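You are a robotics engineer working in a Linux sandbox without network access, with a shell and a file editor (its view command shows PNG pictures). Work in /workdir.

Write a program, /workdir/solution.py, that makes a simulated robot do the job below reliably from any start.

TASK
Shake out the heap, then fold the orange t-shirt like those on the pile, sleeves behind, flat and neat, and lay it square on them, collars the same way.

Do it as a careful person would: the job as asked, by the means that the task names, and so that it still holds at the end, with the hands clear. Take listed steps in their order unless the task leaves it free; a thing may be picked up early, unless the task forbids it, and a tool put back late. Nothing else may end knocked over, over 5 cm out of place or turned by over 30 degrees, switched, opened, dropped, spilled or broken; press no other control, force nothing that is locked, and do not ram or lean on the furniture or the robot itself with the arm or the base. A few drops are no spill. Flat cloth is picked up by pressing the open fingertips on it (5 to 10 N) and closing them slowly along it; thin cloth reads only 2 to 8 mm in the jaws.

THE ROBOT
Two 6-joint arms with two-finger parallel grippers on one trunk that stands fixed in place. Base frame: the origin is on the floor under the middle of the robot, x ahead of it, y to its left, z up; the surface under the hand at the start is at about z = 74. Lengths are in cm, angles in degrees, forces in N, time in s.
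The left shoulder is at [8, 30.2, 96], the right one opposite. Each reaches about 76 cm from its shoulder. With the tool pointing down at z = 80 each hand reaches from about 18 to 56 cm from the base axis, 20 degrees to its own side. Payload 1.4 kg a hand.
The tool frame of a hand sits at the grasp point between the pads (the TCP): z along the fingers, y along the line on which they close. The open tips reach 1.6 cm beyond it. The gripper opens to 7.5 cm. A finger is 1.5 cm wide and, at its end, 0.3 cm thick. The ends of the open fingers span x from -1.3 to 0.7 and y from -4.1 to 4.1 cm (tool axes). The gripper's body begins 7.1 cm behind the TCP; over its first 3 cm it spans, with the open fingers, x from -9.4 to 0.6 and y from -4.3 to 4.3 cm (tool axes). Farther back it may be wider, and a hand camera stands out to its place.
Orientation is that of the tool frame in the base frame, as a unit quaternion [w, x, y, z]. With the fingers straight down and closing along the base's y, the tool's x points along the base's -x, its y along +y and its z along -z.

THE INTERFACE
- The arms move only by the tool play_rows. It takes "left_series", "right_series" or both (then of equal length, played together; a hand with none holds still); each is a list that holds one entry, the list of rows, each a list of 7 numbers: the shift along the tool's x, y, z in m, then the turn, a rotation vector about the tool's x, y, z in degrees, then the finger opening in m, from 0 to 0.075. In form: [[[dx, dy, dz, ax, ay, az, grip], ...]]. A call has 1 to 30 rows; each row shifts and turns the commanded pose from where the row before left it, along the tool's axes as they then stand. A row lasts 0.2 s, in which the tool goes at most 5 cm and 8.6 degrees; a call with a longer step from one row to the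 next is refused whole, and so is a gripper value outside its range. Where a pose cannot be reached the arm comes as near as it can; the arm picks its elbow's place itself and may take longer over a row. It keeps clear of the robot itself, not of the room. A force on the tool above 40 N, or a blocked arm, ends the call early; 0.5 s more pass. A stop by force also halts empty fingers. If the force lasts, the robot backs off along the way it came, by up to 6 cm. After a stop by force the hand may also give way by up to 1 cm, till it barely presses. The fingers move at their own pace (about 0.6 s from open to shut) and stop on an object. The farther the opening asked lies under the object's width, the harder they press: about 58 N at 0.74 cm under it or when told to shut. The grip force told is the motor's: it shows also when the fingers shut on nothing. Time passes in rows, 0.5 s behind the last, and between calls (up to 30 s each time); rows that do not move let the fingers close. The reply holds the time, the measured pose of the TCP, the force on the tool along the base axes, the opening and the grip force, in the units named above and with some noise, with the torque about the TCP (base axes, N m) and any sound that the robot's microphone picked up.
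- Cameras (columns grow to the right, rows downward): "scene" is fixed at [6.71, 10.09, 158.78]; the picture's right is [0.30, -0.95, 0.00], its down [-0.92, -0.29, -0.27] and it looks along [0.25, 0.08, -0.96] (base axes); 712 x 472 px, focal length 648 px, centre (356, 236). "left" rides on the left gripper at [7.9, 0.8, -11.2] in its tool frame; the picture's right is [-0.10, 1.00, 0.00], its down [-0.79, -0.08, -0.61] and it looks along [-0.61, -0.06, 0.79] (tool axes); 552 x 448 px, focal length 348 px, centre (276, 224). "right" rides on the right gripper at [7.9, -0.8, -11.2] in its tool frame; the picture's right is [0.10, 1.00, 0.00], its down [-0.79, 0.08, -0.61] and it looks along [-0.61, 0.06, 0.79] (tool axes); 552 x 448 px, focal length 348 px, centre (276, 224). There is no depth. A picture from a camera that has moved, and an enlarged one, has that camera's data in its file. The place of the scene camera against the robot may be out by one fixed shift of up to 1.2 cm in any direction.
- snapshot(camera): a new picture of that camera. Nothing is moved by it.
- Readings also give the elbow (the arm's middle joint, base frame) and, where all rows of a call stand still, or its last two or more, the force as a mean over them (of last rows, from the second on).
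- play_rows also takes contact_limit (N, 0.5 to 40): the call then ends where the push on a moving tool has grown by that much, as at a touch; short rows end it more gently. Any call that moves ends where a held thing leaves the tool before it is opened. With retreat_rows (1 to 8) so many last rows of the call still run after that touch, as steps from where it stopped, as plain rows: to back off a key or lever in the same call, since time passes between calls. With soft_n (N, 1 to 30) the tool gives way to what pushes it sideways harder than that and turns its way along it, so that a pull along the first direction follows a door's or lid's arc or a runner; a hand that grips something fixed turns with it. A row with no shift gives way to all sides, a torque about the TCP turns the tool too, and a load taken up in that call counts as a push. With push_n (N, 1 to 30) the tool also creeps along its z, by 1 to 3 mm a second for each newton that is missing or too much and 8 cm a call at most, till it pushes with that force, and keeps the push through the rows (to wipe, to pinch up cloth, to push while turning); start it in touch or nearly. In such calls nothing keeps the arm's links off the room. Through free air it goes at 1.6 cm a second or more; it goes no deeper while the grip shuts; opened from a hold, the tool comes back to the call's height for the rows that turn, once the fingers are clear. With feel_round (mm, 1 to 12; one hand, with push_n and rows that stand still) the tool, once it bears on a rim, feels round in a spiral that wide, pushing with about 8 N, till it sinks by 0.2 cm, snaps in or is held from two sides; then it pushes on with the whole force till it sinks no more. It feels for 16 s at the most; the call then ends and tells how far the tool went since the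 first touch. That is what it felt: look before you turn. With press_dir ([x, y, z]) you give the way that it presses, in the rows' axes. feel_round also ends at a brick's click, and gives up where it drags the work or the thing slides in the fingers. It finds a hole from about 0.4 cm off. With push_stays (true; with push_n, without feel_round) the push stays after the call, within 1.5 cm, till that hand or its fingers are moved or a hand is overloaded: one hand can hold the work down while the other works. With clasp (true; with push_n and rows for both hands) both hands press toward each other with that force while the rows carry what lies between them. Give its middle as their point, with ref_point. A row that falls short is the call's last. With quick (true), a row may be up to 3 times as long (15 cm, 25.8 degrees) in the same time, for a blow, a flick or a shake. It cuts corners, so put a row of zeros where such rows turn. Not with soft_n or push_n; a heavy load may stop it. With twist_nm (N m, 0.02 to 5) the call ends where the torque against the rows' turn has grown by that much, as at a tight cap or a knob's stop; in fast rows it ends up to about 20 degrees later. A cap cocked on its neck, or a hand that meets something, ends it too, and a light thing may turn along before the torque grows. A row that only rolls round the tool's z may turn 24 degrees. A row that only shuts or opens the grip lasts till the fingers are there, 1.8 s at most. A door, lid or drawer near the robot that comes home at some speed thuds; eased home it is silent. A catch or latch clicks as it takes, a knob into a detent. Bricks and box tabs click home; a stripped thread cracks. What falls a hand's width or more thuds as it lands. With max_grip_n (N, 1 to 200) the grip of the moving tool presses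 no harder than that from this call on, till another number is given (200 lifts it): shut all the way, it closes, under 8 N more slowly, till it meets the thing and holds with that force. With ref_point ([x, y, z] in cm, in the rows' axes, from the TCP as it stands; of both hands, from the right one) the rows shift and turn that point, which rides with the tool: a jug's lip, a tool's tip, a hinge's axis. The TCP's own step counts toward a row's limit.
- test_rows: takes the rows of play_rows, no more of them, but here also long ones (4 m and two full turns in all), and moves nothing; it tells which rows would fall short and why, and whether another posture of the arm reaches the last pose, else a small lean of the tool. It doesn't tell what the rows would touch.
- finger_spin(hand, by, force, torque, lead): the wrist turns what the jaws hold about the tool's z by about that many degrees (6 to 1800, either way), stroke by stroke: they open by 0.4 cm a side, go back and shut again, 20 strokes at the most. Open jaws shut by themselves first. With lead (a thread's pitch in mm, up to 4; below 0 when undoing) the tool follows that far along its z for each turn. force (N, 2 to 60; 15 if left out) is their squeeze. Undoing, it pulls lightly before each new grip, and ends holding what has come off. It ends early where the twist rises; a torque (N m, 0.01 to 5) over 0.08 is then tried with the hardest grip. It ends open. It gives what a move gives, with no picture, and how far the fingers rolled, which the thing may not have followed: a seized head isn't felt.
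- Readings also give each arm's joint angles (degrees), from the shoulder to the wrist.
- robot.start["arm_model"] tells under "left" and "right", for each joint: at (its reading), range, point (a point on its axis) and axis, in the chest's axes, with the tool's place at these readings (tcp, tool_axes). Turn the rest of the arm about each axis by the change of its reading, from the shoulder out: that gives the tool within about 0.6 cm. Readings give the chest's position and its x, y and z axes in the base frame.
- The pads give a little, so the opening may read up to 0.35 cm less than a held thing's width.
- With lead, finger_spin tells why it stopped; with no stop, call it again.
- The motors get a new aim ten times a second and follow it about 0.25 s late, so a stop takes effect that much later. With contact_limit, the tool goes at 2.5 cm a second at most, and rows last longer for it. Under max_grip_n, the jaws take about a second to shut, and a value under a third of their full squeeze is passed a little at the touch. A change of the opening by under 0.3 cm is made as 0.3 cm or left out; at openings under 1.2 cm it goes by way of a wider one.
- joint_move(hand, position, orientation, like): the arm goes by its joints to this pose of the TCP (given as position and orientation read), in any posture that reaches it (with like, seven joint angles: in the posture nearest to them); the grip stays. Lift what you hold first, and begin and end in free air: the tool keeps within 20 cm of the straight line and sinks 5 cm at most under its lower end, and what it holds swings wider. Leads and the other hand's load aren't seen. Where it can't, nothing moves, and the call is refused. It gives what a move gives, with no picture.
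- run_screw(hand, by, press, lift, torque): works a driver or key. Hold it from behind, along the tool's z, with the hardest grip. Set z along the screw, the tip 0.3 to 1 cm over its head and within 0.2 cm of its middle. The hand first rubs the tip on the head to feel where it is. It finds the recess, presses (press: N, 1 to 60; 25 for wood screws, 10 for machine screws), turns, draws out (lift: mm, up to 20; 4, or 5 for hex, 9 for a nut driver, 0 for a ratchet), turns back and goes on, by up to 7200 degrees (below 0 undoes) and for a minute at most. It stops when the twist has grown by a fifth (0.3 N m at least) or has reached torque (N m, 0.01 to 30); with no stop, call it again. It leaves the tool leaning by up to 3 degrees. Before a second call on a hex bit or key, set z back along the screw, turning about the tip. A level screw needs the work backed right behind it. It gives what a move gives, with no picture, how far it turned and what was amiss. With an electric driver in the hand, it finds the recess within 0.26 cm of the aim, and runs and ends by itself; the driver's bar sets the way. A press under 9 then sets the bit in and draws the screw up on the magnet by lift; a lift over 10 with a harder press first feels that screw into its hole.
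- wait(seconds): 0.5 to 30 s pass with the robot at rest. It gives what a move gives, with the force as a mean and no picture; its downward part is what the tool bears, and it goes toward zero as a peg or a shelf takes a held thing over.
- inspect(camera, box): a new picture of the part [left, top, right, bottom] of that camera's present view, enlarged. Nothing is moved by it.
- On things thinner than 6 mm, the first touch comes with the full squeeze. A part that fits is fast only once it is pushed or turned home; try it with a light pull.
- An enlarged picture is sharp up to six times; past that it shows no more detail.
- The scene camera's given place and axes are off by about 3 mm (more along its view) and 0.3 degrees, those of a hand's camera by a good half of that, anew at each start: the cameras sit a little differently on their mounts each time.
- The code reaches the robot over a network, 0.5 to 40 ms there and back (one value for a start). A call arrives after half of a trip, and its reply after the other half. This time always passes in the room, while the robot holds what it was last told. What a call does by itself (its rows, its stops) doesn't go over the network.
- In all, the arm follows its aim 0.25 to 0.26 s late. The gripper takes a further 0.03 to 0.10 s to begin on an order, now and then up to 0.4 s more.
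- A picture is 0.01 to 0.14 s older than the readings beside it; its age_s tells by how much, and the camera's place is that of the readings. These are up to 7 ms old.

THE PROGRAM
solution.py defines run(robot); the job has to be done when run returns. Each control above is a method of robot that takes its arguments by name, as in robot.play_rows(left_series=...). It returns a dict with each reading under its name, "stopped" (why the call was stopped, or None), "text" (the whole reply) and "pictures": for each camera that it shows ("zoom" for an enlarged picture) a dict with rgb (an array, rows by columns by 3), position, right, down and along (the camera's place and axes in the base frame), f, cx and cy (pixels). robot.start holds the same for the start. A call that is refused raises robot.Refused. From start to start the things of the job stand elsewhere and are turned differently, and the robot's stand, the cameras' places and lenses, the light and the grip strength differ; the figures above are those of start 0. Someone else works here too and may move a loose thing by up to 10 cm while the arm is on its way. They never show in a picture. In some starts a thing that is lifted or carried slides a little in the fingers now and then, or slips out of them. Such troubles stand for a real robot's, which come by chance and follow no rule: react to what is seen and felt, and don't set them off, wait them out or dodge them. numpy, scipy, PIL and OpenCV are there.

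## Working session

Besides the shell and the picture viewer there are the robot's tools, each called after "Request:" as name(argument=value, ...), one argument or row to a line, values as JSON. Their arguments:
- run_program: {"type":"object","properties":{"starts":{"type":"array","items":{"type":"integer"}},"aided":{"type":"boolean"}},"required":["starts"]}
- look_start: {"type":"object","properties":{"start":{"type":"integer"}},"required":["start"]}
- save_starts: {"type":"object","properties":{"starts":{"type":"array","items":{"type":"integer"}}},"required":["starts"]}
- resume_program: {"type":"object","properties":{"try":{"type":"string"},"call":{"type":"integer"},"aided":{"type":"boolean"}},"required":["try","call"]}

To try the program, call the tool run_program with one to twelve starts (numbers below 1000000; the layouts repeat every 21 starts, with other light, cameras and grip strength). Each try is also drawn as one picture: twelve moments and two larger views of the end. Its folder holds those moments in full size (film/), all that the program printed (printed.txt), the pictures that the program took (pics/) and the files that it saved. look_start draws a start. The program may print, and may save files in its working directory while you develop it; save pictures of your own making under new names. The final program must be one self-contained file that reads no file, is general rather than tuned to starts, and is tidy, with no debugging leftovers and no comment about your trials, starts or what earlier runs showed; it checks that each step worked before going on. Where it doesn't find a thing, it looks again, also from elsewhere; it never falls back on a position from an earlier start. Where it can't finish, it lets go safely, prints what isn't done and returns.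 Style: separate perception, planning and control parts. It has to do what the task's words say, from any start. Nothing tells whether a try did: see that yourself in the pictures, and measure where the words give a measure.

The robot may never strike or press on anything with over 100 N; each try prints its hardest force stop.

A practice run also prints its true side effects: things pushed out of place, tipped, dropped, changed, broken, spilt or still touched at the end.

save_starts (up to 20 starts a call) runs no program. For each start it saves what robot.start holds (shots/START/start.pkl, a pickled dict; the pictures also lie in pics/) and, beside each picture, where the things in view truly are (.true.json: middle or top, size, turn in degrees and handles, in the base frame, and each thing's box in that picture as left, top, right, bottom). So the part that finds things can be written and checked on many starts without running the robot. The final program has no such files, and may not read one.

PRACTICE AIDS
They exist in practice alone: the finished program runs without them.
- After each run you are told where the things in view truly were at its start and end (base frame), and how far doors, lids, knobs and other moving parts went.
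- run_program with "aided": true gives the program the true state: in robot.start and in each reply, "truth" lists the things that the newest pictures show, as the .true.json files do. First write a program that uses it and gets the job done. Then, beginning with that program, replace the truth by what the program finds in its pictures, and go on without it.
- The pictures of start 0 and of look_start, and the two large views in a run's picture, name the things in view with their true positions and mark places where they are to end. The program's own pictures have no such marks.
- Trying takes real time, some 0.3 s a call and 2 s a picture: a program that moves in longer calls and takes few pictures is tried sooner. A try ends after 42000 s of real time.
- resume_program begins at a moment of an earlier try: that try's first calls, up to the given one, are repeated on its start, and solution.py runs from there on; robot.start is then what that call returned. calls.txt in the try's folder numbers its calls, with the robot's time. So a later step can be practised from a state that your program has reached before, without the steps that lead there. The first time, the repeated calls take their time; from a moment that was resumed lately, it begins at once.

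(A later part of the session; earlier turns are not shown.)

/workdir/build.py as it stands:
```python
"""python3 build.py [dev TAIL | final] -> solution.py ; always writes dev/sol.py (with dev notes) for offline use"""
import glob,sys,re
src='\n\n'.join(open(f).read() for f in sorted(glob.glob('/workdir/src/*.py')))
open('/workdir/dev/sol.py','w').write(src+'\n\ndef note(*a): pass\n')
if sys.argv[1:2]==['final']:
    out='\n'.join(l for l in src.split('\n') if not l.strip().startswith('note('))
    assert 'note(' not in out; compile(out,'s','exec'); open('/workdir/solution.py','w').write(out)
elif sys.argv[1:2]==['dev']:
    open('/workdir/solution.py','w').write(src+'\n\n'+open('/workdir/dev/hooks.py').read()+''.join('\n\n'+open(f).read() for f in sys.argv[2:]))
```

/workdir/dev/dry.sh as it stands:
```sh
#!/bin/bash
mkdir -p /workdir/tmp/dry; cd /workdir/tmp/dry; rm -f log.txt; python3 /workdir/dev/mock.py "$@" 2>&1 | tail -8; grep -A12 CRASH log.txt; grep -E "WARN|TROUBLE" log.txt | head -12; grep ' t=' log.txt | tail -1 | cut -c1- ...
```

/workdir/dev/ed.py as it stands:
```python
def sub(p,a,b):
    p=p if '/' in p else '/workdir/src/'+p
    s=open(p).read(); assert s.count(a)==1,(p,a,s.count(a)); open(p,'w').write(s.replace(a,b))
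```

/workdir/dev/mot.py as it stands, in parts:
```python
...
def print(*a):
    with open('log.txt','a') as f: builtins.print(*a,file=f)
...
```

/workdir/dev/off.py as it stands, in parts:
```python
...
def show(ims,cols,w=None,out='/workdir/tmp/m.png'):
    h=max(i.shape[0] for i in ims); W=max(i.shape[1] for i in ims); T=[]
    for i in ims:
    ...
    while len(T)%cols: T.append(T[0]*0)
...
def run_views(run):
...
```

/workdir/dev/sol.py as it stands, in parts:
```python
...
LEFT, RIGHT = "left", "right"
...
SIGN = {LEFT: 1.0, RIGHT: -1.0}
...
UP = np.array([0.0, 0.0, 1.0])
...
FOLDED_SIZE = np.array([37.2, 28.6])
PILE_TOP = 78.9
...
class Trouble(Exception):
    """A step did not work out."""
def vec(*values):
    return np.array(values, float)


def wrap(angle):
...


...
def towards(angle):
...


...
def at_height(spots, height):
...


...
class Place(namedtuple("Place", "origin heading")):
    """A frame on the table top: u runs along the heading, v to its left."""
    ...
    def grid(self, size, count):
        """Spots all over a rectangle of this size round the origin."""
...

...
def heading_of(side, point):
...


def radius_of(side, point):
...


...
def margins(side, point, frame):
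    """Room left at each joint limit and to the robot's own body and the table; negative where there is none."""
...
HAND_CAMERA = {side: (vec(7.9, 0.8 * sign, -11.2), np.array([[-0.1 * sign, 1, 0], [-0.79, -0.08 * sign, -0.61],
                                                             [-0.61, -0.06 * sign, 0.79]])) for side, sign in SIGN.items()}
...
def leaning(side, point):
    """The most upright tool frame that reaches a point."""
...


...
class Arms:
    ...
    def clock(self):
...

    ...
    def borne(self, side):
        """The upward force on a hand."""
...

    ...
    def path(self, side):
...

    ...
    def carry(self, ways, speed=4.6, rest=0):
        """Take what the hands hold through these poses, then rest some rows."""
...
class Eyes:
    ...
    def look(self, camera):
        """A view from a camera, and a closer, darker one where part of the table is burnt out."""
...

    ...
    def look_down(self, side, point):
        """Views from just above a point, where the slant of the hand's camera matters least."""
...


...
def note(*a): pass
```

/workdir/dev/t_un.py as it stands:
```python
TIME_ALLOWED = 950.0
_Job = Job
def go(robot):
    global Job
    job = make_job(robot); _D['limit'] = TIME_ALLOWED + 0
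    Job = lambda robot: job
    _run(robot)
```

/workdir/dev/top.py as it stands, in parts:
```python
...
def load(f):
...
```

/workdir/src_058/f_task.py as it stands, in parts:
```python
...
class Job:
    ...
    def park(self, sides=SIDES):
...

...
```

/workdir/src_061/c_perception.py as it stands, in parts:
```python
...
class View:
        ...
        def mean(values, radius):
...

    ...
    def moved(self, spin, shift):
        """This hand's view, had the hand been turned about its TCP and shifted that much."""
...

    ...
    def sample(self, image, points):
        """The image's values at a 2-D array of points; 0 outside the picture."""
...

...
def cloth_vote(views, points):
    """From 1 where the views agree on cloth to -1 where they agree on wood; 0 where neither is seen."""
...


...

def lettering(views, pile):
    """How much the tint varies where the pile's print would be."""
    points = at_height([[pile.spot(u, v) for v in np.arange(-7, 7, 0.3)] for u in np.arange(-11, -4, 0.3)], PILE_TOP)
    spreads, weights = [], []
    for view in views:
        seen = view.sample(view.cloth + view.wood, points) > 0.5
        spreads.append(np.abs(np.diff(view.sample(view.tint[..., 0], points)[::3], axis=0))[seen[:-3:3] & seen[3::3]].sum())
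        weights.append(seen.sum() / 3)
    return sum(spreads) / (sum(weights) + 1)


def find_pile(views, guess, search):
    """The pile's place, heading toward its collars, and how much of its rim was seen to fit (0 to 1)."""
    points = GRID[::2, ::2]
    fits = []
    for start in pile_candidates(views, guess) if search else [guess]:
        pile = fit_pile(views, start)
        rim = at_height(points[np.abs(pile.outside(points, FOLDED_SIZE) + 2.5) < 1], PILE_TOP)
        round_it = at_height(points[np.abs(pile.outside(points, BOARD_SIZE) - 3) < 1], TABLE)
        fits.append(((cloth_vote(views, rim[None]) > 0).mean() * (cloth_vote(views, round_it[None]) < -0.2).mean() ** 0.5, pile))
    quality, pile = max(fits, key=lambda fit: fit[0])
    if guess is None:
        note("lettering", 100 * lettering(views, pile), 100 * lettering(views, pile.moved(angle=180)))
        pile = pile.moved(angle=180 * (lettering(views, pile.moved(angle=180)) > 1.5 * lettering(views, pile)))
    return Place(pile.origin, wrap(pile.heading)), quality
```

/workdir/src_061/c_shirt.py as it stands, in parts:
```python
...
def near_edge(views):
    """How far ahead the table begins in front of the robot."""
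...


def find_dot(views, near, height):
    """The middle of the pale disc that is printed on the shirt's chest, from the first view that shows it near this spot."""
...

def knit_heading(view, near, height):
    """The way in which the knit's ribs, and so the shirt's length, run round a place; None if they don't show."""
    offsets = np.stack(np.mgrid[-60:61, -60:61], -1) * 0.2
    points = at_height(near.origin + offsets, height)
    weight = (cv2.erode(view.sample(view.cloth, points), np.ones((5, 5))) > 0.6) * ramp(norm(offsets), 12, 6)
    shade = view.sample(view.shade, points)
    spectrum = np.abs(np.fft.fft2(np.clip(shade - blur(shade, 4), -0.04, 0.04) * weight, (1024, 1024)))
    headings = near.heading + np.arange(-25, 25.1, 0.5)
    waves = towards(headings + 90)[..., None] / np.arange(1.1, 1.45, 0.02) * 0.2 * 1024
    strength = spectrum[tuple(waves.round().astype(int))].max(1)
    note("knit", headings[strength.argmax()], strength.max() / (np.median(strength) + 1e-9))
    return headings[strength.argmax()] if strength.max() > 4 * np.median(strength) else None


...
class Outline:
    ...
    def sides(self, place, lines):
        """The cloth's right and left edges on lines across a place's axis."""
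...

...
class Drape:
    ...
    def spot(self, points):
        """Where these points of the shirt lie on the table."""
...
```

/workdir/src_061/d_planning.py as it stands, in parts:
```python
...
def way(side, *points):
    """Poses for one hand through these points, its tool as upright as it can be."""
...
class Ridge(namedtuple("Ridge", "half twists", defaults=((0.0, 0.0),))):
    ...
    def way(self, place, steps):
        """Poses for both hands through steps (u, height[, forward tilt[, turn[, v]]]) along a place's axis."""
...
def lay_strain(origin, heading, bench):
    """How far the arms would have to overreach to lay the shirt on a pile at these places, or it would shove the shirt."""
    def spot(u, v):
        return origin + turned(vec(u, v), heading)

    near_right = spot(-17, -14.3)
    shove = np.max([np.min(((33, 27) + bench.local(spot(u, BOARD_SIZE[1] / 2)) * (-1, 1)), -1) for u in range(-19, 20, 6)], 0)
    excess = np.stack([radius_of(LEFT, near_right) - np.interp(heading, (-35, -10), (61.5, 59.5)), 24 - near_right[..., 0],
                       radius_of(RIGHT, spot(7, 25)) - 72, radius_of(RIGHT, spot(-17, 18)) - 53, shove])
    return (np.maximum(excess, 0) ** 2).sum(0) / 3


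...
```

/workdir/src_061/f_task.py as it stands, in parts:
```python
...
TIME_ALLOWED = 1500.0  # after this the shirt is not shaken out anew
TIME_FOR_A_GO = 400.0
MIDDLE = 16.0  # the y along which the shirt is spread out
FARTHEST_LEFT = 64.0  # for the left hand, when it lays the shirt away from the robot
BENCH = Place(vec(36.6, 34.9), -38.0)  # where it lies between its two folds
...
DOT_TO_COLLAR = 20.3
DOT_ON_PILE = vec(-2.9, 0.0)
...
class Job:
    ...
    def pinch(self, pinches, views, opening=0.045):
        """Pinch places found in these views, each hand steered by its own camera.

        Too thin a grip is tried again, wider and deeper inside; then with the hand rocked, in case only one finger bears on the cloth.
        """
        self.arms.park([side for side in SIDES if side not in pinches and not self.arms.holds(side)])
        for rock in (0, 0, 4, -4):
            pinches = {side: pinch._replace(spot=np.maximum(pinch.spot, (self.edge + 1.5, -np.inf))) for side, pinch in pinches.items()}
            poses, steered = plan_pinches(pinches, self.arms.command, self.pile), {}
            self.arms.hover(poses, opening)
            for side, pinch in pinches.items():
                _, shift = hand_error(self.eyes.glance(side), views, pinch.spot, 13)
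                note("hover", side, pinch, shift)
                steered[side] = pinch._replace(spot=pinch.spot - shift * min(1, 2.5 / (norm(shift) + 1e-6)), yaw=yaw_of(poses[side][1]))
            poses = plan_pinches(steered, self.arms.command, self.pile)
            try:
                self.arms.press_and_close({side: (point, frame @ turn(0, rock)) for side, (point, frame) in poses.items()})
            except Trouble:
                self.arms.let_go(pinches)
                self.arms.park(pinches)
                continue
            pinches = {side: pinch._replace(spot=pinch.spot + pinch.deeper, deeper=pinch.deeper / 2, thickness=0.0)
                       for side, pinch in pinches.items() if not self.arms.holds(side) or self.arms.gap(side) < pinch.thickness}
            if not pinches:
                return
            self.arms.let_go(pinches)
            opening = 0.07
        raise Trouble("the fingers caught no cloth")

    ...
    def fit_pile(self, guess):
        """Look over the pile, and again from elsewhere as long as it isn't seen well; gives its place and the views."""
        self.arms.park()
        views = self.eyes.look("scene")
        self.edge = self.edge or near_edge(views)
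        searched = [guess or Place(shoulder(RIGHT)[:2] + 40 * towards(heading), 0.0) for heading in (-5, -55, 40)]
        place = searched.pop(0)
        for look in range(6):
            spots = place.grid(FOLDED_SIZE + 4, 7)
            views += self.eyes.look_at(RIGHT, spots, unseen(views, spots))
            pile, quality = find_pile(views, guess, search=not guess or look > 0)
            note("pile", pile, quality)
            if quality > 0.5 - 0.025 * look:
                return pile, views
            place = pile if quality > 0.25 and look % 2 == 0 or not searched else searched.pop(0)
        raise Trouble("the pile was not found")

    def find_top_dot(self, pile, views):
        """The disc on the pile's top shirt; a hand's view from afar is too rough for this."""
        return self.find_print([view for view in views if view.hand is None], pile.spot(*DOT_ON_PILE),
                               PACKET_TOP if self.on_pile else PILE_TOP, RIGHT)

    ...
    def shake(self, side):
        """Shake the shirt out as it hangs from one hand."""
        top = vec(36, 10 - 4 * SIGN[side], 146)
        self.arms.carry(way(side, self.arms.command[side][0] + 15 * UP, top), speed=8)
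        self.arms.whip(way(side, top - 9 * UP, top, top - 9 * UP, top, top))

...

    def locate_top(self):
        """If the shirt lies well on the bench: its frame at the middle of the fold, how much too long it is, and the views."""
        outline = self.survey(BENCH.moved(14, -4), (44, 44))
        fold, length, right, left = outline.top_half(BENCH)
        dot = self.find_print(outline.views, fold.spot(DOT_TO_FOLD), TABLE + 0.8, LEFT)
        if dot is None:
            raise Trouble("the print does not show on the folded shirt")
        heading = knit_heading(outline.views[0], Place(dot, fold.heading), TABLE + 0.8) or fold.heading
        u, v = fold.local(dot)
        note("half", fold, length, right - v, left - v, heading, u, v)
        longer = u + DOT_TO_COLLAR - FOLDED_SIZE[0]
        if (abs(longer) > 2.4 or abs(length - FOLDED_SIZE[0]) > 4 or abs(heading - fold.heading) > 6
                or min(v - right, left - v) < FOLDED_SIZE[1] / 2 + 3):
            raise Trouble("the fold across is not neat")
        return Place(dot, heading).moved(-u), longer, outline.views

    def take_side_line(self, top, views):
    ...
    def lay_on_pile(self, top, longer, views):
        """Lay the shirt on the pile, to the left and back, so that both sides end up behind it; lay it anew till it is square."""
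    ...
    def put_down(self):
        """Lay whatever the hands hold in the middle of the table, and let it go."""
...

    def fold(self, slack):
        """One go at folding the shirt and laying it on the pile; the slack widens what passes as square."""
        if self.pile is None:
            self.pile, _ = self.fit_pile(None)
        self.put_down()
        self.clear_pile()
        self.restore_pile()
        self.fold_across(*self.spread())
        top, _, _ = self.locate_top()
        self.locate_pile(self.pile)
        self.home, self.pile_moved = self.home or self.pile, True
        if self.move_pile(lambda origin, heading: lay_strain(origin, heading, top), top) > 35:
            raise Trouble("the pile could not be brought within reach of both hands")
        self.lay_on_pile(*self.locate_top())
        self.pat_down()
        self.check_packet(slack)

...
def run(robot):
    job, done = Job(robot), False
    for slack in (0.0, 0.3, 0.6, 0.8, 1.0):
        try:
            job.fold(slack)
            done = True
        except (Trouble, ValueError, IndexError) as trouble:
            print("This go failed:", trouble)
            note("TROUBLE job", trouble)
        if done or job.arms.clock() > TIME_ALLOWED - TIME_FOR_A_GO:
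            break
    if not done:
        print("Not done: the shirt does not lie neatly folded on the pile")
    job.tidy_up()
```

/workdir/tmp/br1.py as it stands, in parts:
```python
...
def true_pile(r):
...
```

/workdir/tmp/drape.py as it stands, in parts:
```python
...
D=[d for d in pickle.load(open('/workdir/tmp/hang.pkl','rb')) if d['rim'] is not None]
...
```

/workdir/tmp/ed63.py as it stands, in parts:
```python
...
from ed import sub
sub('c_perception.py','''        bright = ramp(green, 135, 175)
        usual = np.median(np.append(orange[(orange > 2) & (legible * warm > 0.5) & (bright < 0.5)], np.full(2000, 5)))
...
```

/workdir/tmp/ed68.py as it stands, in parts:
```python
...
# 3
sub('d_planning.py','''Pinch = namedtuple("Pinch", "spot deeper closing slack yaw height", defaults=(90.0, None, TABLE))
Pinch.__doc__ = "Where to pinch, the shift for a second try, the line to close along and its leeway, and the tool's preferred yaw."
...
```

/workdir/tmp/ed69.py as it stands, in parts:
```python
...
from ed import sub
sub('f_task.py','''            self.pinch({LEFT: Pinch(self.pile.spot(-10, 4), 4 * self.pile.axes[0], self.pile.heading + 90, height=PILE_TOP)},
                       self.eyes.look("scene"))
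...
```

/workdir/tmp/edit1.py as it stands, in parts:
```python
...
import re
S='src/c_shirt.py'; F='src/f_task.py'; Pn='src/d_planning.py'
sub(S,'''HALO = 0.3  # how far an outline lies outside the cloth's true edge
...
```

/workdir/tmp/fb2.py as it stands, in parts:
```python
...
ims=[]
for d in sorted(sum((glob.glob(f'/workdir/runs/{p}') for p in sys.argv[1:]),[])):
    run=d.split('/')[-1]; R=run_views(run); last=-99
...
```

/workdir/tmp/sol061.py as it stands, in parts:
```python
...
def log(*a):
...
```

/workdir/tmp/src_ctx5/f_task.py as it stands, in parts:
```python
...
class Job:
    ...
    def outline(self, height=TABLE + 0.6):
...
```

View /workdir/tmp/m.png

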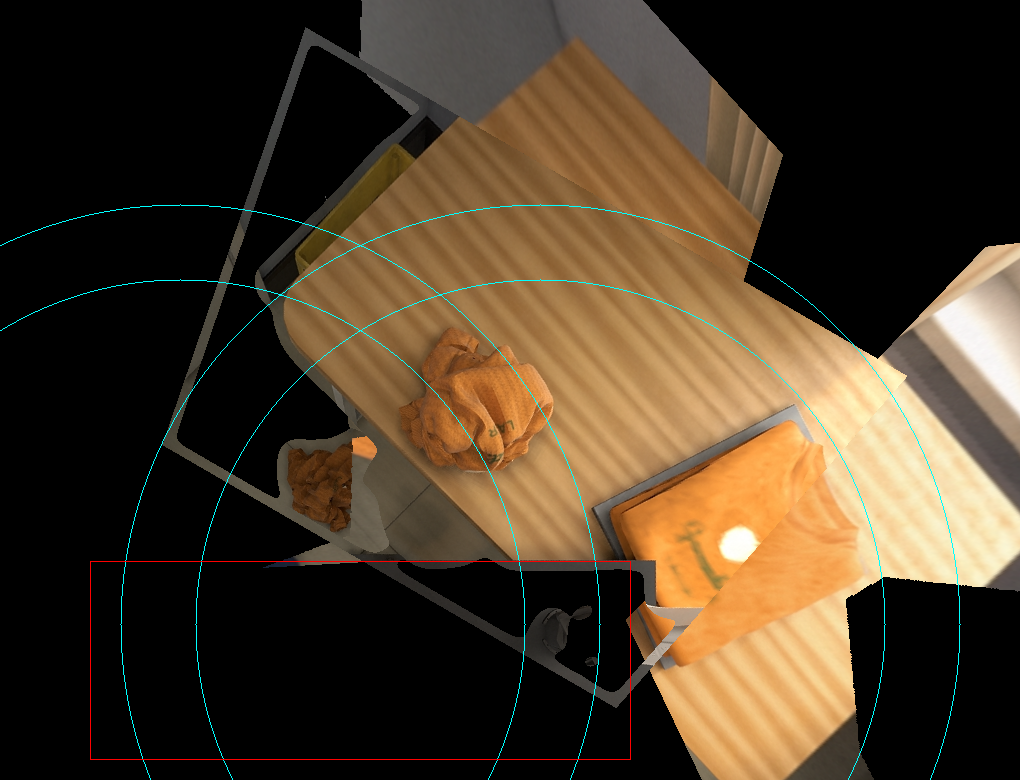

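```bash
cd /workdir && cat > tmp/ed70.py <<'EOF'
import sys; sys.path.insert(0,'/workdir/dev')
from ed import sub
s=open('/workdir/src/c_perception.py').read()
a=s.index('def lettering('); b=s.index('def find_pile(')
open('/workdir/src/c_perception.py','w').write(s[:a]+s[b:])
sub('c_perception.py','''    """The pile's place, heading toward its collars, and how much of its rim was seen to fit (0 to 1)."""''','''    """The pile's place, and how much of its rim was seen to fit (0 to 1)."""''')
sub('c_perception.py','''        fits.append(((cloth_vote(views, rim[None]) > 0).mean() * (cloth_vote(views, round_it[None]) < -0.2).mean() ** 0.5, pile))
    quality, pile = max(fits, key=lambda fit: fit[0])
    if guess is None:
        note("lettering", 100 * lettering(views, pile), 100 * lettering(views, pile.moved(angle=180)))
        pile = pile.moved(angle=180 * (lettering(views, pile.moved(angle=180)) > 1.5 * lettering(views, pile)))
    return Place(pile.origin, wrap(pile.heading)), quality
''','''        fits.append((pile, (cloth_vote(views, rim[None]) > 0).mean() * (cloth_vote(views, round_it[None]) < -0.2).mean() ** 0.5))
    return max(fits, key=lambda fit: fit[1])
''')
sub('c_shirt.py','''def knit_heading(''','''def read_print(views, near):
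    """The disc on the pile's top shirt, heading roughly from the dark lettering to the collar; None unless a view shows both."""
    headings, best, most = np.arange(-180, 180, 5), None, 0.02
    for view in views:
        dot = find_dot([view], near, PILE_TOP)
        if dot is None:
            continue
        points = at_height([Place(dot, heading).moved(-6.8).grid((1.6, 11), 9) for heading in headings], PILE_TOP)
        seen = view.sample(view.free, points) > 0.99
        colours = view.sample(np.dstack([view.tint[..., 0], view.shade + view.tint[..., 0] / 2]), points)
        ink = (seen * np.clip((np.median(colours[seen], 0) - colours).mean(-1), 0, 0.2)).mean(1)
        note("ink", headings[ink.argmax()], 100 * ink.max(), 100 * np.percentile(ink, 60))
        if ink.max() > max(most, 2.5 * np.percentile(ink, 60)):
            best, most = Place(dot, headings[ink.argmax()]), ink.max()
    return best


def knit_heading(''')
EOF
python3 tmp/ed70.py; python3 build.py; cat > tmp/let2.py <<'EOF'
import sys,re; sys.path.insert(0,'/workdir/dev'); sys.path.insert(0,'/workdir/tmp')
from sheet import *
H=np.arange(-180,180,5); TP={6:(51,-35,-8),17:(44,-36,-4),20:(48,-35,-10)}
if not os.path.exists('/workdir/tmp/let2.pkl'):
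  out=[]
  for d in sorted(glob.glob('/workdir/runs/06[01]_start*')+glob.glob('/workdir/runs/05[89]_start*')):
    run=d.split('/')[-1]; R=run_views(run); s=int(run[-3:]); T=true_pile(s) or Place(vec(*TP[s%21][:2]),TP[s%21][2])
    for r in R:
        if r['state']['job'].get('pile_moved') or r['state']['job'].get('home') is not None: break
        if 'fit_pile' in r['who'] or 'find_top_dot' in r['who'] or ('look_down' in r['who'] and r['camera']=='right'):
            v=r['load'](); dot=find_dot([v],T.origin,PILE_TOP)
            if dot is None: continue
            P=at_height([Place(dot,h).moved(-6.8).grid((1.6,11),9) for h in H],PILE_TOP)
            out.append((s,r['call'],'scene' if r['camera']=='scene' else 'down' if 'look_down' in r['who'] else 'at',T.heading,v.sample(v.free,P)>.99,v.sample(np.log(v.rgb+14),P)))
  pickle.dump(out,open('/workdir/tmp/let2.pkl','wb'))
out=pickle.load(open('/workdir/tmp/let2.pkl','rb'))
for name,f in {'min':lambda r,g,b:np.minimum(r-g,r),'mean':lambda r,g,b:(r-g+(r+g)/2)/2,'min+':lambda r,g,b:np.minimum(r-g+.08,(r+g)/2),'min2':lambda r,g,b:np.minimum(2*(r-g)+.1,r),'rb':lambda r,g,b:np.minimum(r-b,r),'rb2':lambda r,g,b:np.minimum((r+g)/2-b,(r+g)/2)}.items():
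    X=[]
    for s,c,kind,h,seen,col in out:
        d=np.median(col[seen],0)-col; ink=(seen*np.clip(f(*np.moveaxis(d,-1,0)),0,.2)).mean(1)
        X.append((kind=='down',abs(wrap(H[ink.argmax()]-h)),100*ink.max(),100*ink[np.abs(wrap(H-h))>75].max(),seen[np.abs(wrap(H-h)).argmin()].mean()))
    X=np.array(X); vis=X[:,4]>.5; D=X[X[:,0]>0]
    print(name,'wrong',(X[vis,1]>30).sum(),'score',np.percentile(X[vis,2],[0,5,20,50]),'false',np.percentile(X[:,3],[50,95,100]),'down',np.sort(D[:,2])[:4],'maxerr',D[:,1].max(),'ratio',np.sort(X[vis,2]/(X[vis,3]+.01))[:4])
EOF
python3 tmp/let2.py
```

```text
min wrong 1 score [0.2 1.  6.1 9.6] false [2.1 2.8 3.2] down [3.1 4.3 4.7 5.5] maxerr 18.0 ratio [0.9 1.4 2.6 2.6]
mean wrong 1 score [ 1.5  4.7  9.1 12. ] false [3.3 4.6 7.2] down [6.1 7.5 7.5 7.9] maxerr 15.0 ratio [1.  1.2 1.5 1.7]
min+ wrong 0 score [ 1.5  4.1  9.8 13. ] false [3.8 5.7 8.1] down [7.1 7.6 8.9 8.9] maxerr 15.0 ratio [1.4 1.5 1.6 1.6]
min2 wrong 0 score [ 1.   4.  10.6 13.9] false [ 4.3  6.4 10.5] down [7.5 9.2 9.4 9.5] maxerr 10.0 ratio [1.3 1.4 1.5 1.6]
rb wrong 6 score [ 0.1  0.5  6.7 11.9] false [3.3 4.7 6.5] down [2.3 2.6 3.4 4.4] maxerr 18.0 ratio [0.9 0.9 0.9 0.9]
rb2 wrong 10 score [ 0.   0.1  4.7 10.2] false [2.5 3.9 5.9] down [0.8 1.9 2.1 2.1] maxerr 172.0 ratio [0.6 0.7 0.7 0.7]
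```

```bash
cd /workdir && cat > tmp/ed71.py <<'EOF'
import sys; sys.path.insert(0,'/workdir/dev')
from ed import sub
s=open('/workdir/src/c_shirt.py').read()
a=s.index('def read_print('); b=s.index('def knit_heading(')
open('/workdir/src/c_shirt.py','w').write(s[:a]+'''def read_print(views, near):
    """The disc on the pile's top shirt, heading roughly from the dark lettering to the collar; None unless a view shows both."""
    headings, best, most = np.arange(-180, 180, 5), None, 0.06
    for view in views:
        dot = find_dot([view], near, PILE_TOP)
        if dot is None:
            continue
        points = at_height([Place(dot, heading).moved(-6.8).grid((1.6, 11), 9) for heading in headings], PILE_TOP)
        seen, colours = view.sample(view.free, points) > 0.99, view.sample(np.log(view.rgb + 14), points)
        red, green, _ = np.moveaxis(np.median(colours[seen], 0) - colours, -1, 0)
        ink = (seen * np.clip(np.minimum(2 * (red - green) + 0.1, red), 0, 0.2)).mean(1)
        note("ink", dot, headings[ink.argmax()], 100 * ink.max())
        if ink.max() > most:
            best, most = Place(dot, headings[ink.argmax()]), ink.max()
    return best


'''+s[b:])
sub('f_task.py','''        self.edge = self.edge or near_edge(views)
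''','')
sub('f_task.py','''    def find_top_dot(self''','''    def take_stock(self):
        """Find the table's near edge and the pile; its rim leaves four ways open for the collars, and its print tells which it is."""
        self.arms.park()
        self.edge = near_edge(self.eyes.look("scene"))
        if self.edge > FARTHEST_EDGE:
            raise Trouble("too little of the table lies within reach of both hands")
        pile, views = self.fit_pile(None)
        views += self.eyes.look_down(RIGHT, at_height(pile.origin - 7 * towards(heading_of(RIGHT, pile.origin)), PILE_TOP + 4))
        printed = read_print(views, pile.origin)
        note("print", pile, printed)
        if printed and abs(wrap(printed.heading - pile.heading)) > 45:
            pile, _ = self.fit_pile(printed.moved(*-DOT_ON_PILE))
        self.pile = pile

    def find_top_dot(self''')
sub('f_task.py','''            self.pile, _ = self.fit_pile(None)
        self.put_down()''','''            self.take_stock()
        self.put_down()''')
sub('f_task.py','''FARTHEST_LEFT = 64.0''','''FARTHEST_EDGE = 29.0  # the table has to begin nearer than this
FARTHEST_LEFT = 64.0''')
sub('f_task.py','''        top = vec(36, 10 - 4 * SIGN[side], 146)
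        self.arms.carry(way(side, self.arms.command[side][0] + 15 * UP, top), speed=8)''','''        now, top = self.arms.command[side][0], vec(36, 10 - 4 * SIGN[side], 146)
        self.arms.carry(way(side, now + np.clip(128 - now[2], 0, 15) * UP, top), speed=8)''')
sub('d_planning.py','''radius_of(RIGHT, spot(-17, 18)) - 53, shove])''','''radius_of(RIGHT, spot(-17, 18)) - 53, shove, np.abs(heading + 20) - 45])''')
sub('f_task.py','''    def locate_top(self):''','''    def locate_top(self, slack):''')
sub('f_task.py','''        longer = u + DOT_TO_COLLAR - FOLDED_SIZE[0]
''','''        top, longer = Place(dot, heading).moved(-u), u + DOT_TO_COLLAR - FOLDED_SIZE[0]
''')
sub('f_task.py','''        return Place(dot, heading).moved(-u), longer, outline.views
''','''        if length - u < DOT_TO_COLLAR - 1.25 - 2 * slack:
            raise Trouble("the collar has flopped over")
        note("sleeve out", outline.sides(top, np.arange(12, 29, 4))[0])
        if outline.sides(top, np.arange(12, 29, 4))[0].min() > 2 * slack - 25.5:
            raise Trouble("a sleeve lies where the side fold is to be pinched")
        return top, longer, outline.views
''')
sub('f_task.py','top, _, _ = self.locate_top()','top, _, _ = self.locate_top(slack)')
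sub('f_task.py','self.lay_on_pile(*self.locate_top())','self.lay_on_pile(*self.locate_top(slack + 1))')
EOF
python3 tmp/ed71.py; python3 build.py; python3 dev/brief.py 061 151 152 154 155 156 157 158 160 161 162 | cut -c1-330 | grep -vE "half|packet|laid"
```

```text
== 151 R shake L shake R S64 l0 HEM0.41 L R S42 FLING@90 
    @105 spread (21.3,14.7,-0.4) 46.91 None; L shake R S64 l6 R S77 l-1 L S72 l1 HEM0.89 L R R S47 FLING@218 
    @230 spread (20.5,15.9,-1.9) 48.21 [48.7 0.2]; L R 
    @268 push [-15. -15.5 0. 1. 17. ] (52.2,-27.0,-37.5) 0.57; 
    @285 anchored right [0.1 0. 0.3] 0.78; 
    @354 push [-15. 15.5 0. -1. 15. ] (48.0,-36.2,-14.9) 0.25;
== 152 R shake L shake R S68 l-1 HEM0.38 L R S45 FLING@85 
    @96 spread (21.5,15.5,2.8) 47.24 None; L shake R S65 l7 l7 R S73 l2 L S68 l2 HEM0.35 L R S45 FLING@209 
    @217 spread (22.5,16.1,0.3) 46.9 [46.1 -0.8]; L R 
    @243 push [-15. -15.5 0. 1. 21. ] (47.0,-18.7,-16.7) 2.26; 
    @321 push [-15. 15.5 0. -1. 19. ] (46.2,-32.0,12.0) 0.03;
== 154 R shake L shake R S70 l3 L S70 l0 HEM0.33 L R S43 FLING@110 
    @122 spread (21.2,16.4,0.3) 46.4 None; L shake R S64 l7 R S80 l-1 L S70 l0 HEM0.43 L R S42 FLING@228 
    @237 spread (20.9,17.4,-1.5) 46.42 [47.3 -0.4]; L R 
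    @263 push [ -7.5 -15.5 0. 1. 15. ] (41.9,-18.4,-14.1) 1.57; 
    @278 anchored right [-0. 0.2 0. ] 1.18; 
    @341 push [-7.5 15.5 0. -1. 13. ] (39.8,-30.8,-2.9) 0.41; 
    @358 push [-7.5 15.5 0. -1. 3.5] (41.2,-31.5,1.0) 0.5;
== 155 R shake L shake R S68 l-2 L S68 l-0 HEM0.28 L R S43 FLING@110 
    @124 spread (21.7,14.8,1.4) 46.69 None; L shake R S61 l6 R S77 l-2 L S68 l4 HEM0.37 L R S45 FLING@232 
    @245 spread (22.1,15.7,-0.3) 45.4 [47.3 -2.7]; L R 
    @281 push [-11.2 -15.5 0. 1. 17. ] (44.3,-19.8,-17.1) 0.65; 
    @296 anchored right [-0.2 0.3 0. ] 0.7; 
    @379 push [-11.2 15.5 0. -1. 15. ] (42.8,-31.7,1.7) 0.39;
== 156 R shake L shake R S68 l15 l4 shake L S70 l9 L S58 l16 l0 shake R S68 l8 R S73 l5 L S71 l0 HEM0.59 L R S44 FLING@236 
    @251 spread (21.6,16.1,1.9) 47.18 None; L shake R S64 l9 R S76 l1 L S69 l2 HEM0.33 L R S44 FLING@358 
    @370 spread (22.0,14.8,1.2) 47.17 [46.3 -0.2]; L R 
    @402 push [-15. -15.5 0. 1. 15. ] (54.1,-27.5,-39.0) 1.4; 
    @418 anchored right [-0.2 0.2 -0. ] 0.72; 
    @484 push [-15. 15.5 0. -1. 13. ] (50.0,-35.6,-20.6) 0.19;
== 157 R shake L shake R S63 l11 shake L S63 l21 l2 l20 l2 shake R S62 l16 l2 l16 l0 
    @179 TROUBLE hem a corner of the shirt is not where it was put; shake R S63 l12 shake L S74 l4 shake R S67 l10 shake L S59 l24 l20 shake R S66 l14 l-1 L S47 l0 hem- 
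    @383 TROUBLE hem the hem does not lie straight; R shake L shake R S67 l14 l0 R S69 l13 l3 shake L S69 l1 HEM0.25 L R S45 FLING@532 
    @547 spread (23.9,15.8,1.7) 46.94 None; L shake R S67 l2 R S77 l-0 L S69 l1 HEM0.48 L R S45 FLING@659 
    @671 spread (24.1,14.9,1.1) 46.17 [47.9 -0.3]; L R 
    @698 push [-11.2 -15.5 0. 1. 19. ] (56.9,-11.3,-4.5) 14.31; 
    @778 push [-15. 15.5 0. -1. 21. ] (59.0,-24.6,24.5) 0.92;
== 158 R shake L shake R S72 l-0 L S70 l1 HEM0.3 L R S43 FLING@105 
    @115 spread (21.2,15.1,2.7) 46.98 None; L shake R S67 l7 R S76 l0 L S68 l1 HEM0.42 L R S43 FLING@220 
    @229 spread (22.0,15.2,1.1) 46.42 [47.1 -0.8]; L R 
    @259 push [-15. -15.5 0. 1. 15. ] (46.5,-24.1,-29.7) 0.0; 
    @338 push [-15. 15.5 0. -1. 13. ] (42.6,-32.3,-10.6) 0.53;
== 160 R shake L shake R S67 l12 l10 R S50 l5 R S65 l18 l6 L S69 l2 HEM0.25 L R S45 FLING@181 
    @194 spread (21.6,16.3,2.1) 46.68 [46. 1.]; L R R 
    @232 push [-15. -15.5 0. 1. 19. ] (46.1,-20.7,-21.8) 0.41; 
    @249 anchored right [0.3 0.2 0.7] 0.96; 
    @314 push [-11.2 15.5 0. -1. 19. ] (43.1,-32.2,3.9) 0.79;
== 161 R shake L shake R S68 l2 L S68 l3 HEM0.27 L R S45 FLING@110 
    @121 spread (22.0,15.4,2.1) 46.21 None; L shake R S66 l4 R S80 l2 L S70 l0 HEM0.58 L R S42 FLING@226 
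    @235 spread (21.3,18.1,-3.5) 45.28 [45.3 0.5]; L R 
    @260 push [-15. -15.5 0. 1. 21. ] (44.6,-20.1,-21.1) 0.06; 
    @278 anchored right [-0. -0.1 0.3] 1.39; 
    @341 push [-15. 15.5 0. -1. 23. ] (42.8,-33.6,11.7) 0.24; 
    @363 anchored right [0.4 0. 0.3] 0.77;
== 162 R shake L shake R S68 l-1 R S66 l-0 HEM0.4 L R S42 FLING@113 
    @121 spread (21.2,15.3,1.8) 46.43 None; L shake R S69 l8 R S73 l3 L S60 l5 HEM0.64 L R S43 FLING@224 
    @230 spread (21.7,16.1,0.5) 45.65 [46.6 -0.4]; L R 
    @254 push [-15. -15.5 0. 1. 17. ] (51.8,-23.1,-34.0) 1.22; 
    @270 anchored right [0.2 0.1 0.4] 1.18; 
    @353 push [-15. 15.5 0. -1. 17. ] (46.8,-33.4,-8.2) 0.49;
```

```bash
cd /workdir && cat > tmp/ed72.py <<'EOF'
import sys; sys.path.insert(0,'/workdir/dev')
from ed import sub
sub('f_task.py','''    def locate_top(self, slack):''','''    def locate_top(self, fussy=False):''')
sub('f_task.py','''        if length - u < DOT_TO_COLLAR - 1.25 - 2 * slack:''','''        if fussy and length - u < DOT_TO_COLLAR - 1.25:''')
sub('f_task.py','''        if outline.sides(top, np.arange(12, 29, 4))[0].min() > 2 * slack - 25.5:''','''        if fussy and outline.sides(top, np.arange(12, 29, 4))[0].min() > -25.5:''')
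sub('f_task.py','top, _, _ = self.locate_top(slack)','top, _, _ = self.locate_top(fussy=slack < 0.5 and self.time_for_a_go())')
sub('f_task.py','self.locate_top(slack + 1)','self.locate_top()')
sub('f_task.py','''    def fold(self, slack):''','''    def time_for_a_go(self):
        return self.arms.clock() < TIME_ALLOWED - TIME_FOR_A_GO

    def fold(self, slack):''')
sub('f_task.py','if done or job.arms.clock() > TIME_ALLOWED - TIME_FOR_A_GO:','if done or not job.time_for_a_go():')
sub('f_task.py','''            pinches = {side: pinch._replace(spot=pinch.spot + pinch.deeper, deeper=pinch.deeper / 2, thickness=0.0)
''','''            pinches = {side: pinch._replace(spot=pinch.spot + pinch.deeper, deeper=pinch.deeper / 2, thickness=0.0,
                                            height=pinch.height - 0.3 * (self.arms.borne(side) < 4))
''')
EOF
python3 tmp/ed72.py; python3 build.py; cat > tmp/ends.py <<'EOF'
import sys; sys.path.insert(0,'/workdir/dev')
from off import *
ims=[]
for d in sorted(sum((glob.glob(f'/workdir/runs/{p}') for p in sys.argv[1:]),[])):
    im=np.ascontiguousarray(cv2.imread(d+'/film.png')[600:,:,::-1]); cv2.putText(im,d[-3:],(4,24),0,.9,(255,255,255),2); ims.append(im)
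show(ims,2,960)
EOF
rm -f tmp/m.png; python3 tmp/ends.py '061_start15[124678]' '061_start16[01]'
```

```text
(no output)
```

View /workdir/tmp/m.png

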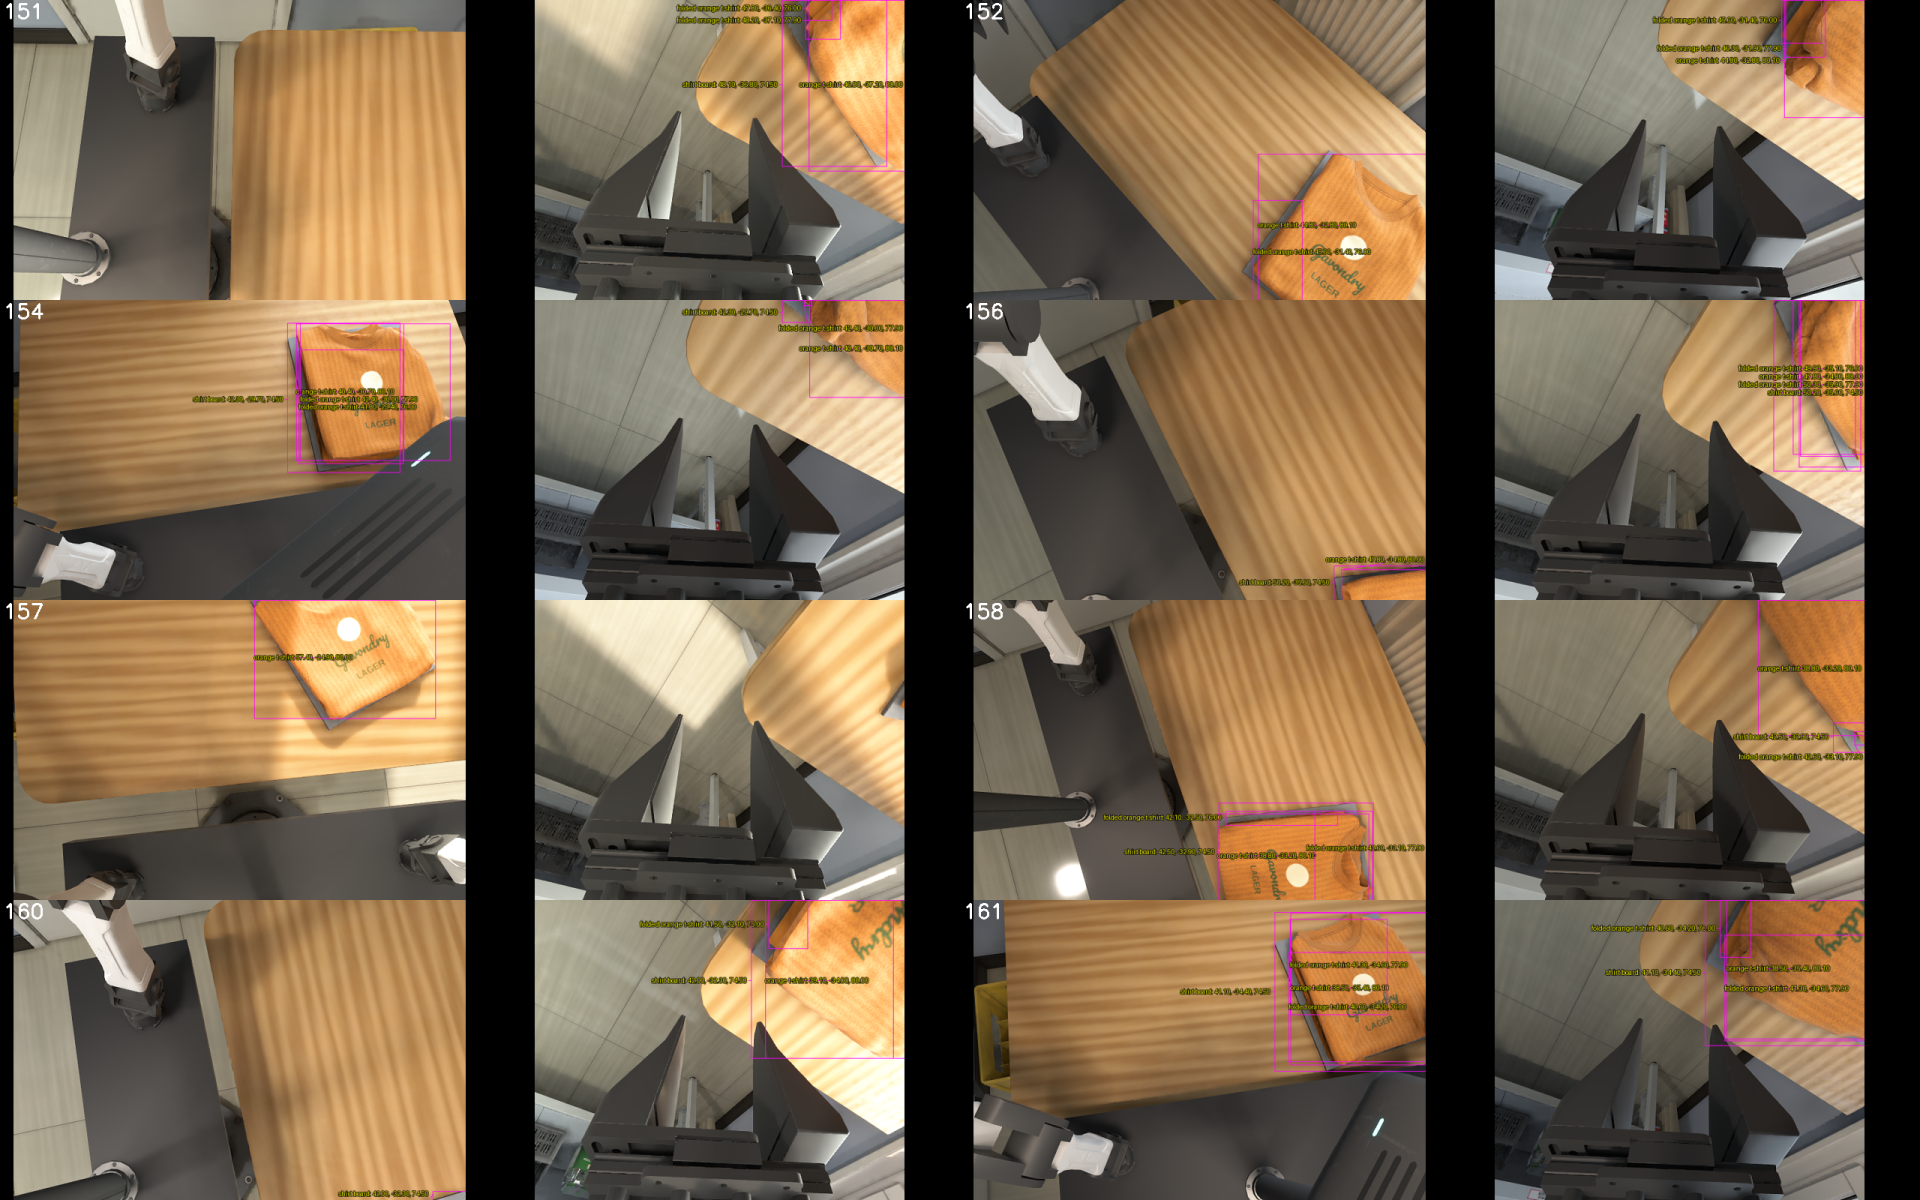

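```bash
cd /workdir && cat > tmp/p153b.py <<'EOF'
import sys; sys.path.insert(0,'/workdir/dev')
from sheet import *
R=run_views('061_start153'); g=lambda *c:[r['load']() for r in R if r['call'] in c]
p,q=find_pile(g(2,4,5),None,True); print(p,q)
t=time.time(); pr=read_print(g(2,4,5,91),p.origin); print(pr,time.time()-t)
print(find_pile(g(85,87),pr.moved(*-DOT_ON_PILE),False), find_pile(g(85,87,89),pr.moved(*-DOT_ON_PILE),True))
for o in [(59,-26),(40,-37),(41,-32),(51,-35),(47,-39.5)]:
    o=vec(*o); pt=at_height(o-7*towards(heading_of(RIGHT,o)),PILE_TOP+4); F=leaning(RIGHT,pt+8*UP); P=pt+8*UP+at_height(2.5*F[:,0],0)
    m,ax=HAND_CAMERA[RIGHT]; c=P+F@m; A=ax@F.T
    def px(q): l=(at_height(q,PILE_TOP)-c)@A.T; return (vec(276,224)+348*l[:2]/l[2]).round()
    print(o,margins(RIGHT,P,F).min().round(1),'dot',px(o-(2.9,0)),'letters',px(o-(10.5,5.5)),px(o-(10.5,-5.5)))
EOF
python3 tmp/p153b.py; sed -i 's/TIME_ALLOWED = 950.0/TIME_ALLOWED = 1100.0/' dev/t_un.py; grep -q read_print tmp/fake4.py || echo "read_print=lambda views,near:None" >> tmp/fake4.py; python3 build.py dev dev/t_un.py; for s in 3 18 10; do bash dev/dry.sh $s /workdir/tmp/fake4.py; done; bash dev/dry.sh 12 /workdir/tmp/fake4.py
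```

```text
Place(origin=array([ 49. , -31.4]), heading=np.float64(78.69395039624474)) 0.5019914922057148
Place(origin=array([ 48.2, -34.6]), heading=np.int64(0)) 0.24222469329833984
(Place(origin=array([ 50.6, -35. ]), heading=np.float64(-12.501955970154897)), np.float64(0.46370674515536914)) (Place(origin=array([ 50.5, -34.8]), heading=np.float64(-11.857566158031087)), np.float64(0.7733973652415251))
[ 59. -26.] 8.9 dot [272. 175.] letters [203.  60.] [376.  92.]
[ 40. -37.] 18.6 dot [260. 190.] letters [162. 100.] [330.  82.]
[ 41. -32.] 19.3 dot [266. 190.] letters [183.  86.] [353.  94.]
[ 51. -35.] 16.7 dot [264. 190.] letters [175.  91.] [345.  89.]
[ 47.  -39.5] 20.0 dot [259. 190.] letters [159. 102.] [326.  80.]
CRASH Traceback (most recent call last):
  File "<string>", line 1871, in run
  File "<string>", line 1895, in go
  File "<string>", line 1785, in run
  File "<string>", line 1761, in fold
  File "<string>", line 1671, in locate_top
AttributeError: 'Outline' object has no attribute 'sides'

#87 [travel<park<survey] 0s t=152.8 | l [ 18.2  53.  100. ] 
CRASH Traceback (most recent call last):
  File "<string>", line 1871, in run
  File "<string>", line 1895, in go
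  File "<string>", line 1785, in run
  File "<string>", line 1761, in fold
  File "<string>", line 1671, in locate_top
AttributeError: 'Outline' object has no attribute 'sides'

#115 [travel<look_at<survey] 0s t=170.5 | r [ 45.2  -4.1 109
CRASH Traceback (most recent call last):
  File "<string>", line 1871, in run
  File "<string>", line 1895, in go
  File "<string>", line 1785, in run
  File "<string>", line 1761, in fold
  File "<string>", line 1671, in locate_top
AttributeError: 'Outline' object has no attribute 'sides'

#103 [travel<look_at<survey] 0s t=170.0 | r [ 46.4  -6.  109
This go failed: too little of the table lies within reach of both hands
This go failed: too little of the table lies within reach of both hands
This go failed: too little of the table lies within reach of both hands
This go failed: too little of the table lies within reach of both hands
This go failed: too little of the table lies within reach of both hands
Not done: the shirt does not lie neatly folded on the pile
   TROUBLE job too little of the table lies within reach of both hands
   TROUBLE job too little of the table lies within reach of both hands
   TROUBLE job too little of the table lies within reach of both hands
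   TROUBLE job too little of the table lies within reach of both hands
   TROUBLE job too little of the table lies within reach of both hands
#8 [travel<park<put_down] 0s t=4.3 | l [ 18.2  53.  100. ] e
```

```bash
cd /workdir && echo "Outline.sides=lambda s,place,lines:np.array([[-27.]*len(lines),[27.]*len(lines)])" >> tmp/fake4.py; sed -i '/^TIME_ALLOWED/d; s/TIME_ALLOWED + 0/1250/' dev/t_un.py; python3 build.py dev dev/t_un.py; for s in 3 18 10; do bash dev/dry.sh $s /workdir/tmp/fake4.py; done; head -14 tmp/dry/log.txt | cut -c1-150; rm -rf src_062; cp -r src src_062; cp solution.py tmp/sol062.py
```

```text
#159 [travel<park<tidy_up] 0s t=261.6 | r [ 18.2 -53.  100. 
#230 [travel<park<tidy_up] 0s t=318.9 | r [ 18.2 -53.  100. 
#178 [travel<park<tidy_up] 0s t=285.3 | r [ 18.2 -53.  100. 
#1 [travel<park<take_stock] 0s t=1.5 | l [ 18.2  53.  100. ] e[0. 0. 0.] 0d F[0 0 0] g4.5 | r [ 18.2 -53.  100. ] e[0. 0. 0.] 0d F[0 1 0] g4.5
#2 see scene
#3 see scene
#4 [travel<look_at<fit_pile] 0s t=3.8 | r [ 44.3 -47.1 109. ] e[0. 0. 0.] 0d F[0 1 0] g0.0
#5 see right
   pile (58.8,-26.4,20.0) 1.0
#6 [travel<look_down<take_stock] 0s t=5.3 | r [ 49.3 -27.   90.9] e[0. 0. 0.] 0d F[0 1 0] g7.5
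#7 see right
   print (58.8,-26.4,20.0) None
#8 [let_go<put_down<fold] 0s t=6.6 | l [ 17.6  51.9 107.3] e[0. 0. 0.] 0d F[0 0 0] g4.5 | r [ 48.1 -27.1  98.2] e[0. 0. 0.] 0d F[0 1 0] g7.5
#9 [travel<park<put_down] 0s t=8.3 | l [ 18.2  53.  100. ] e[0. 0. 0.] 0d F[0 0 0] g4.5 | r [ 18.2 -53.  100. ] e[-0. -0.  0.] 0d F[0 1 0] g4.5
#10 see scene
#11 [travel<hover<pinch] 0s t=11.2 | r [39.3  2.4 77.6] e[-0.  0.  0.] 0d F[0 1 0] g4.5
#12 see right
```

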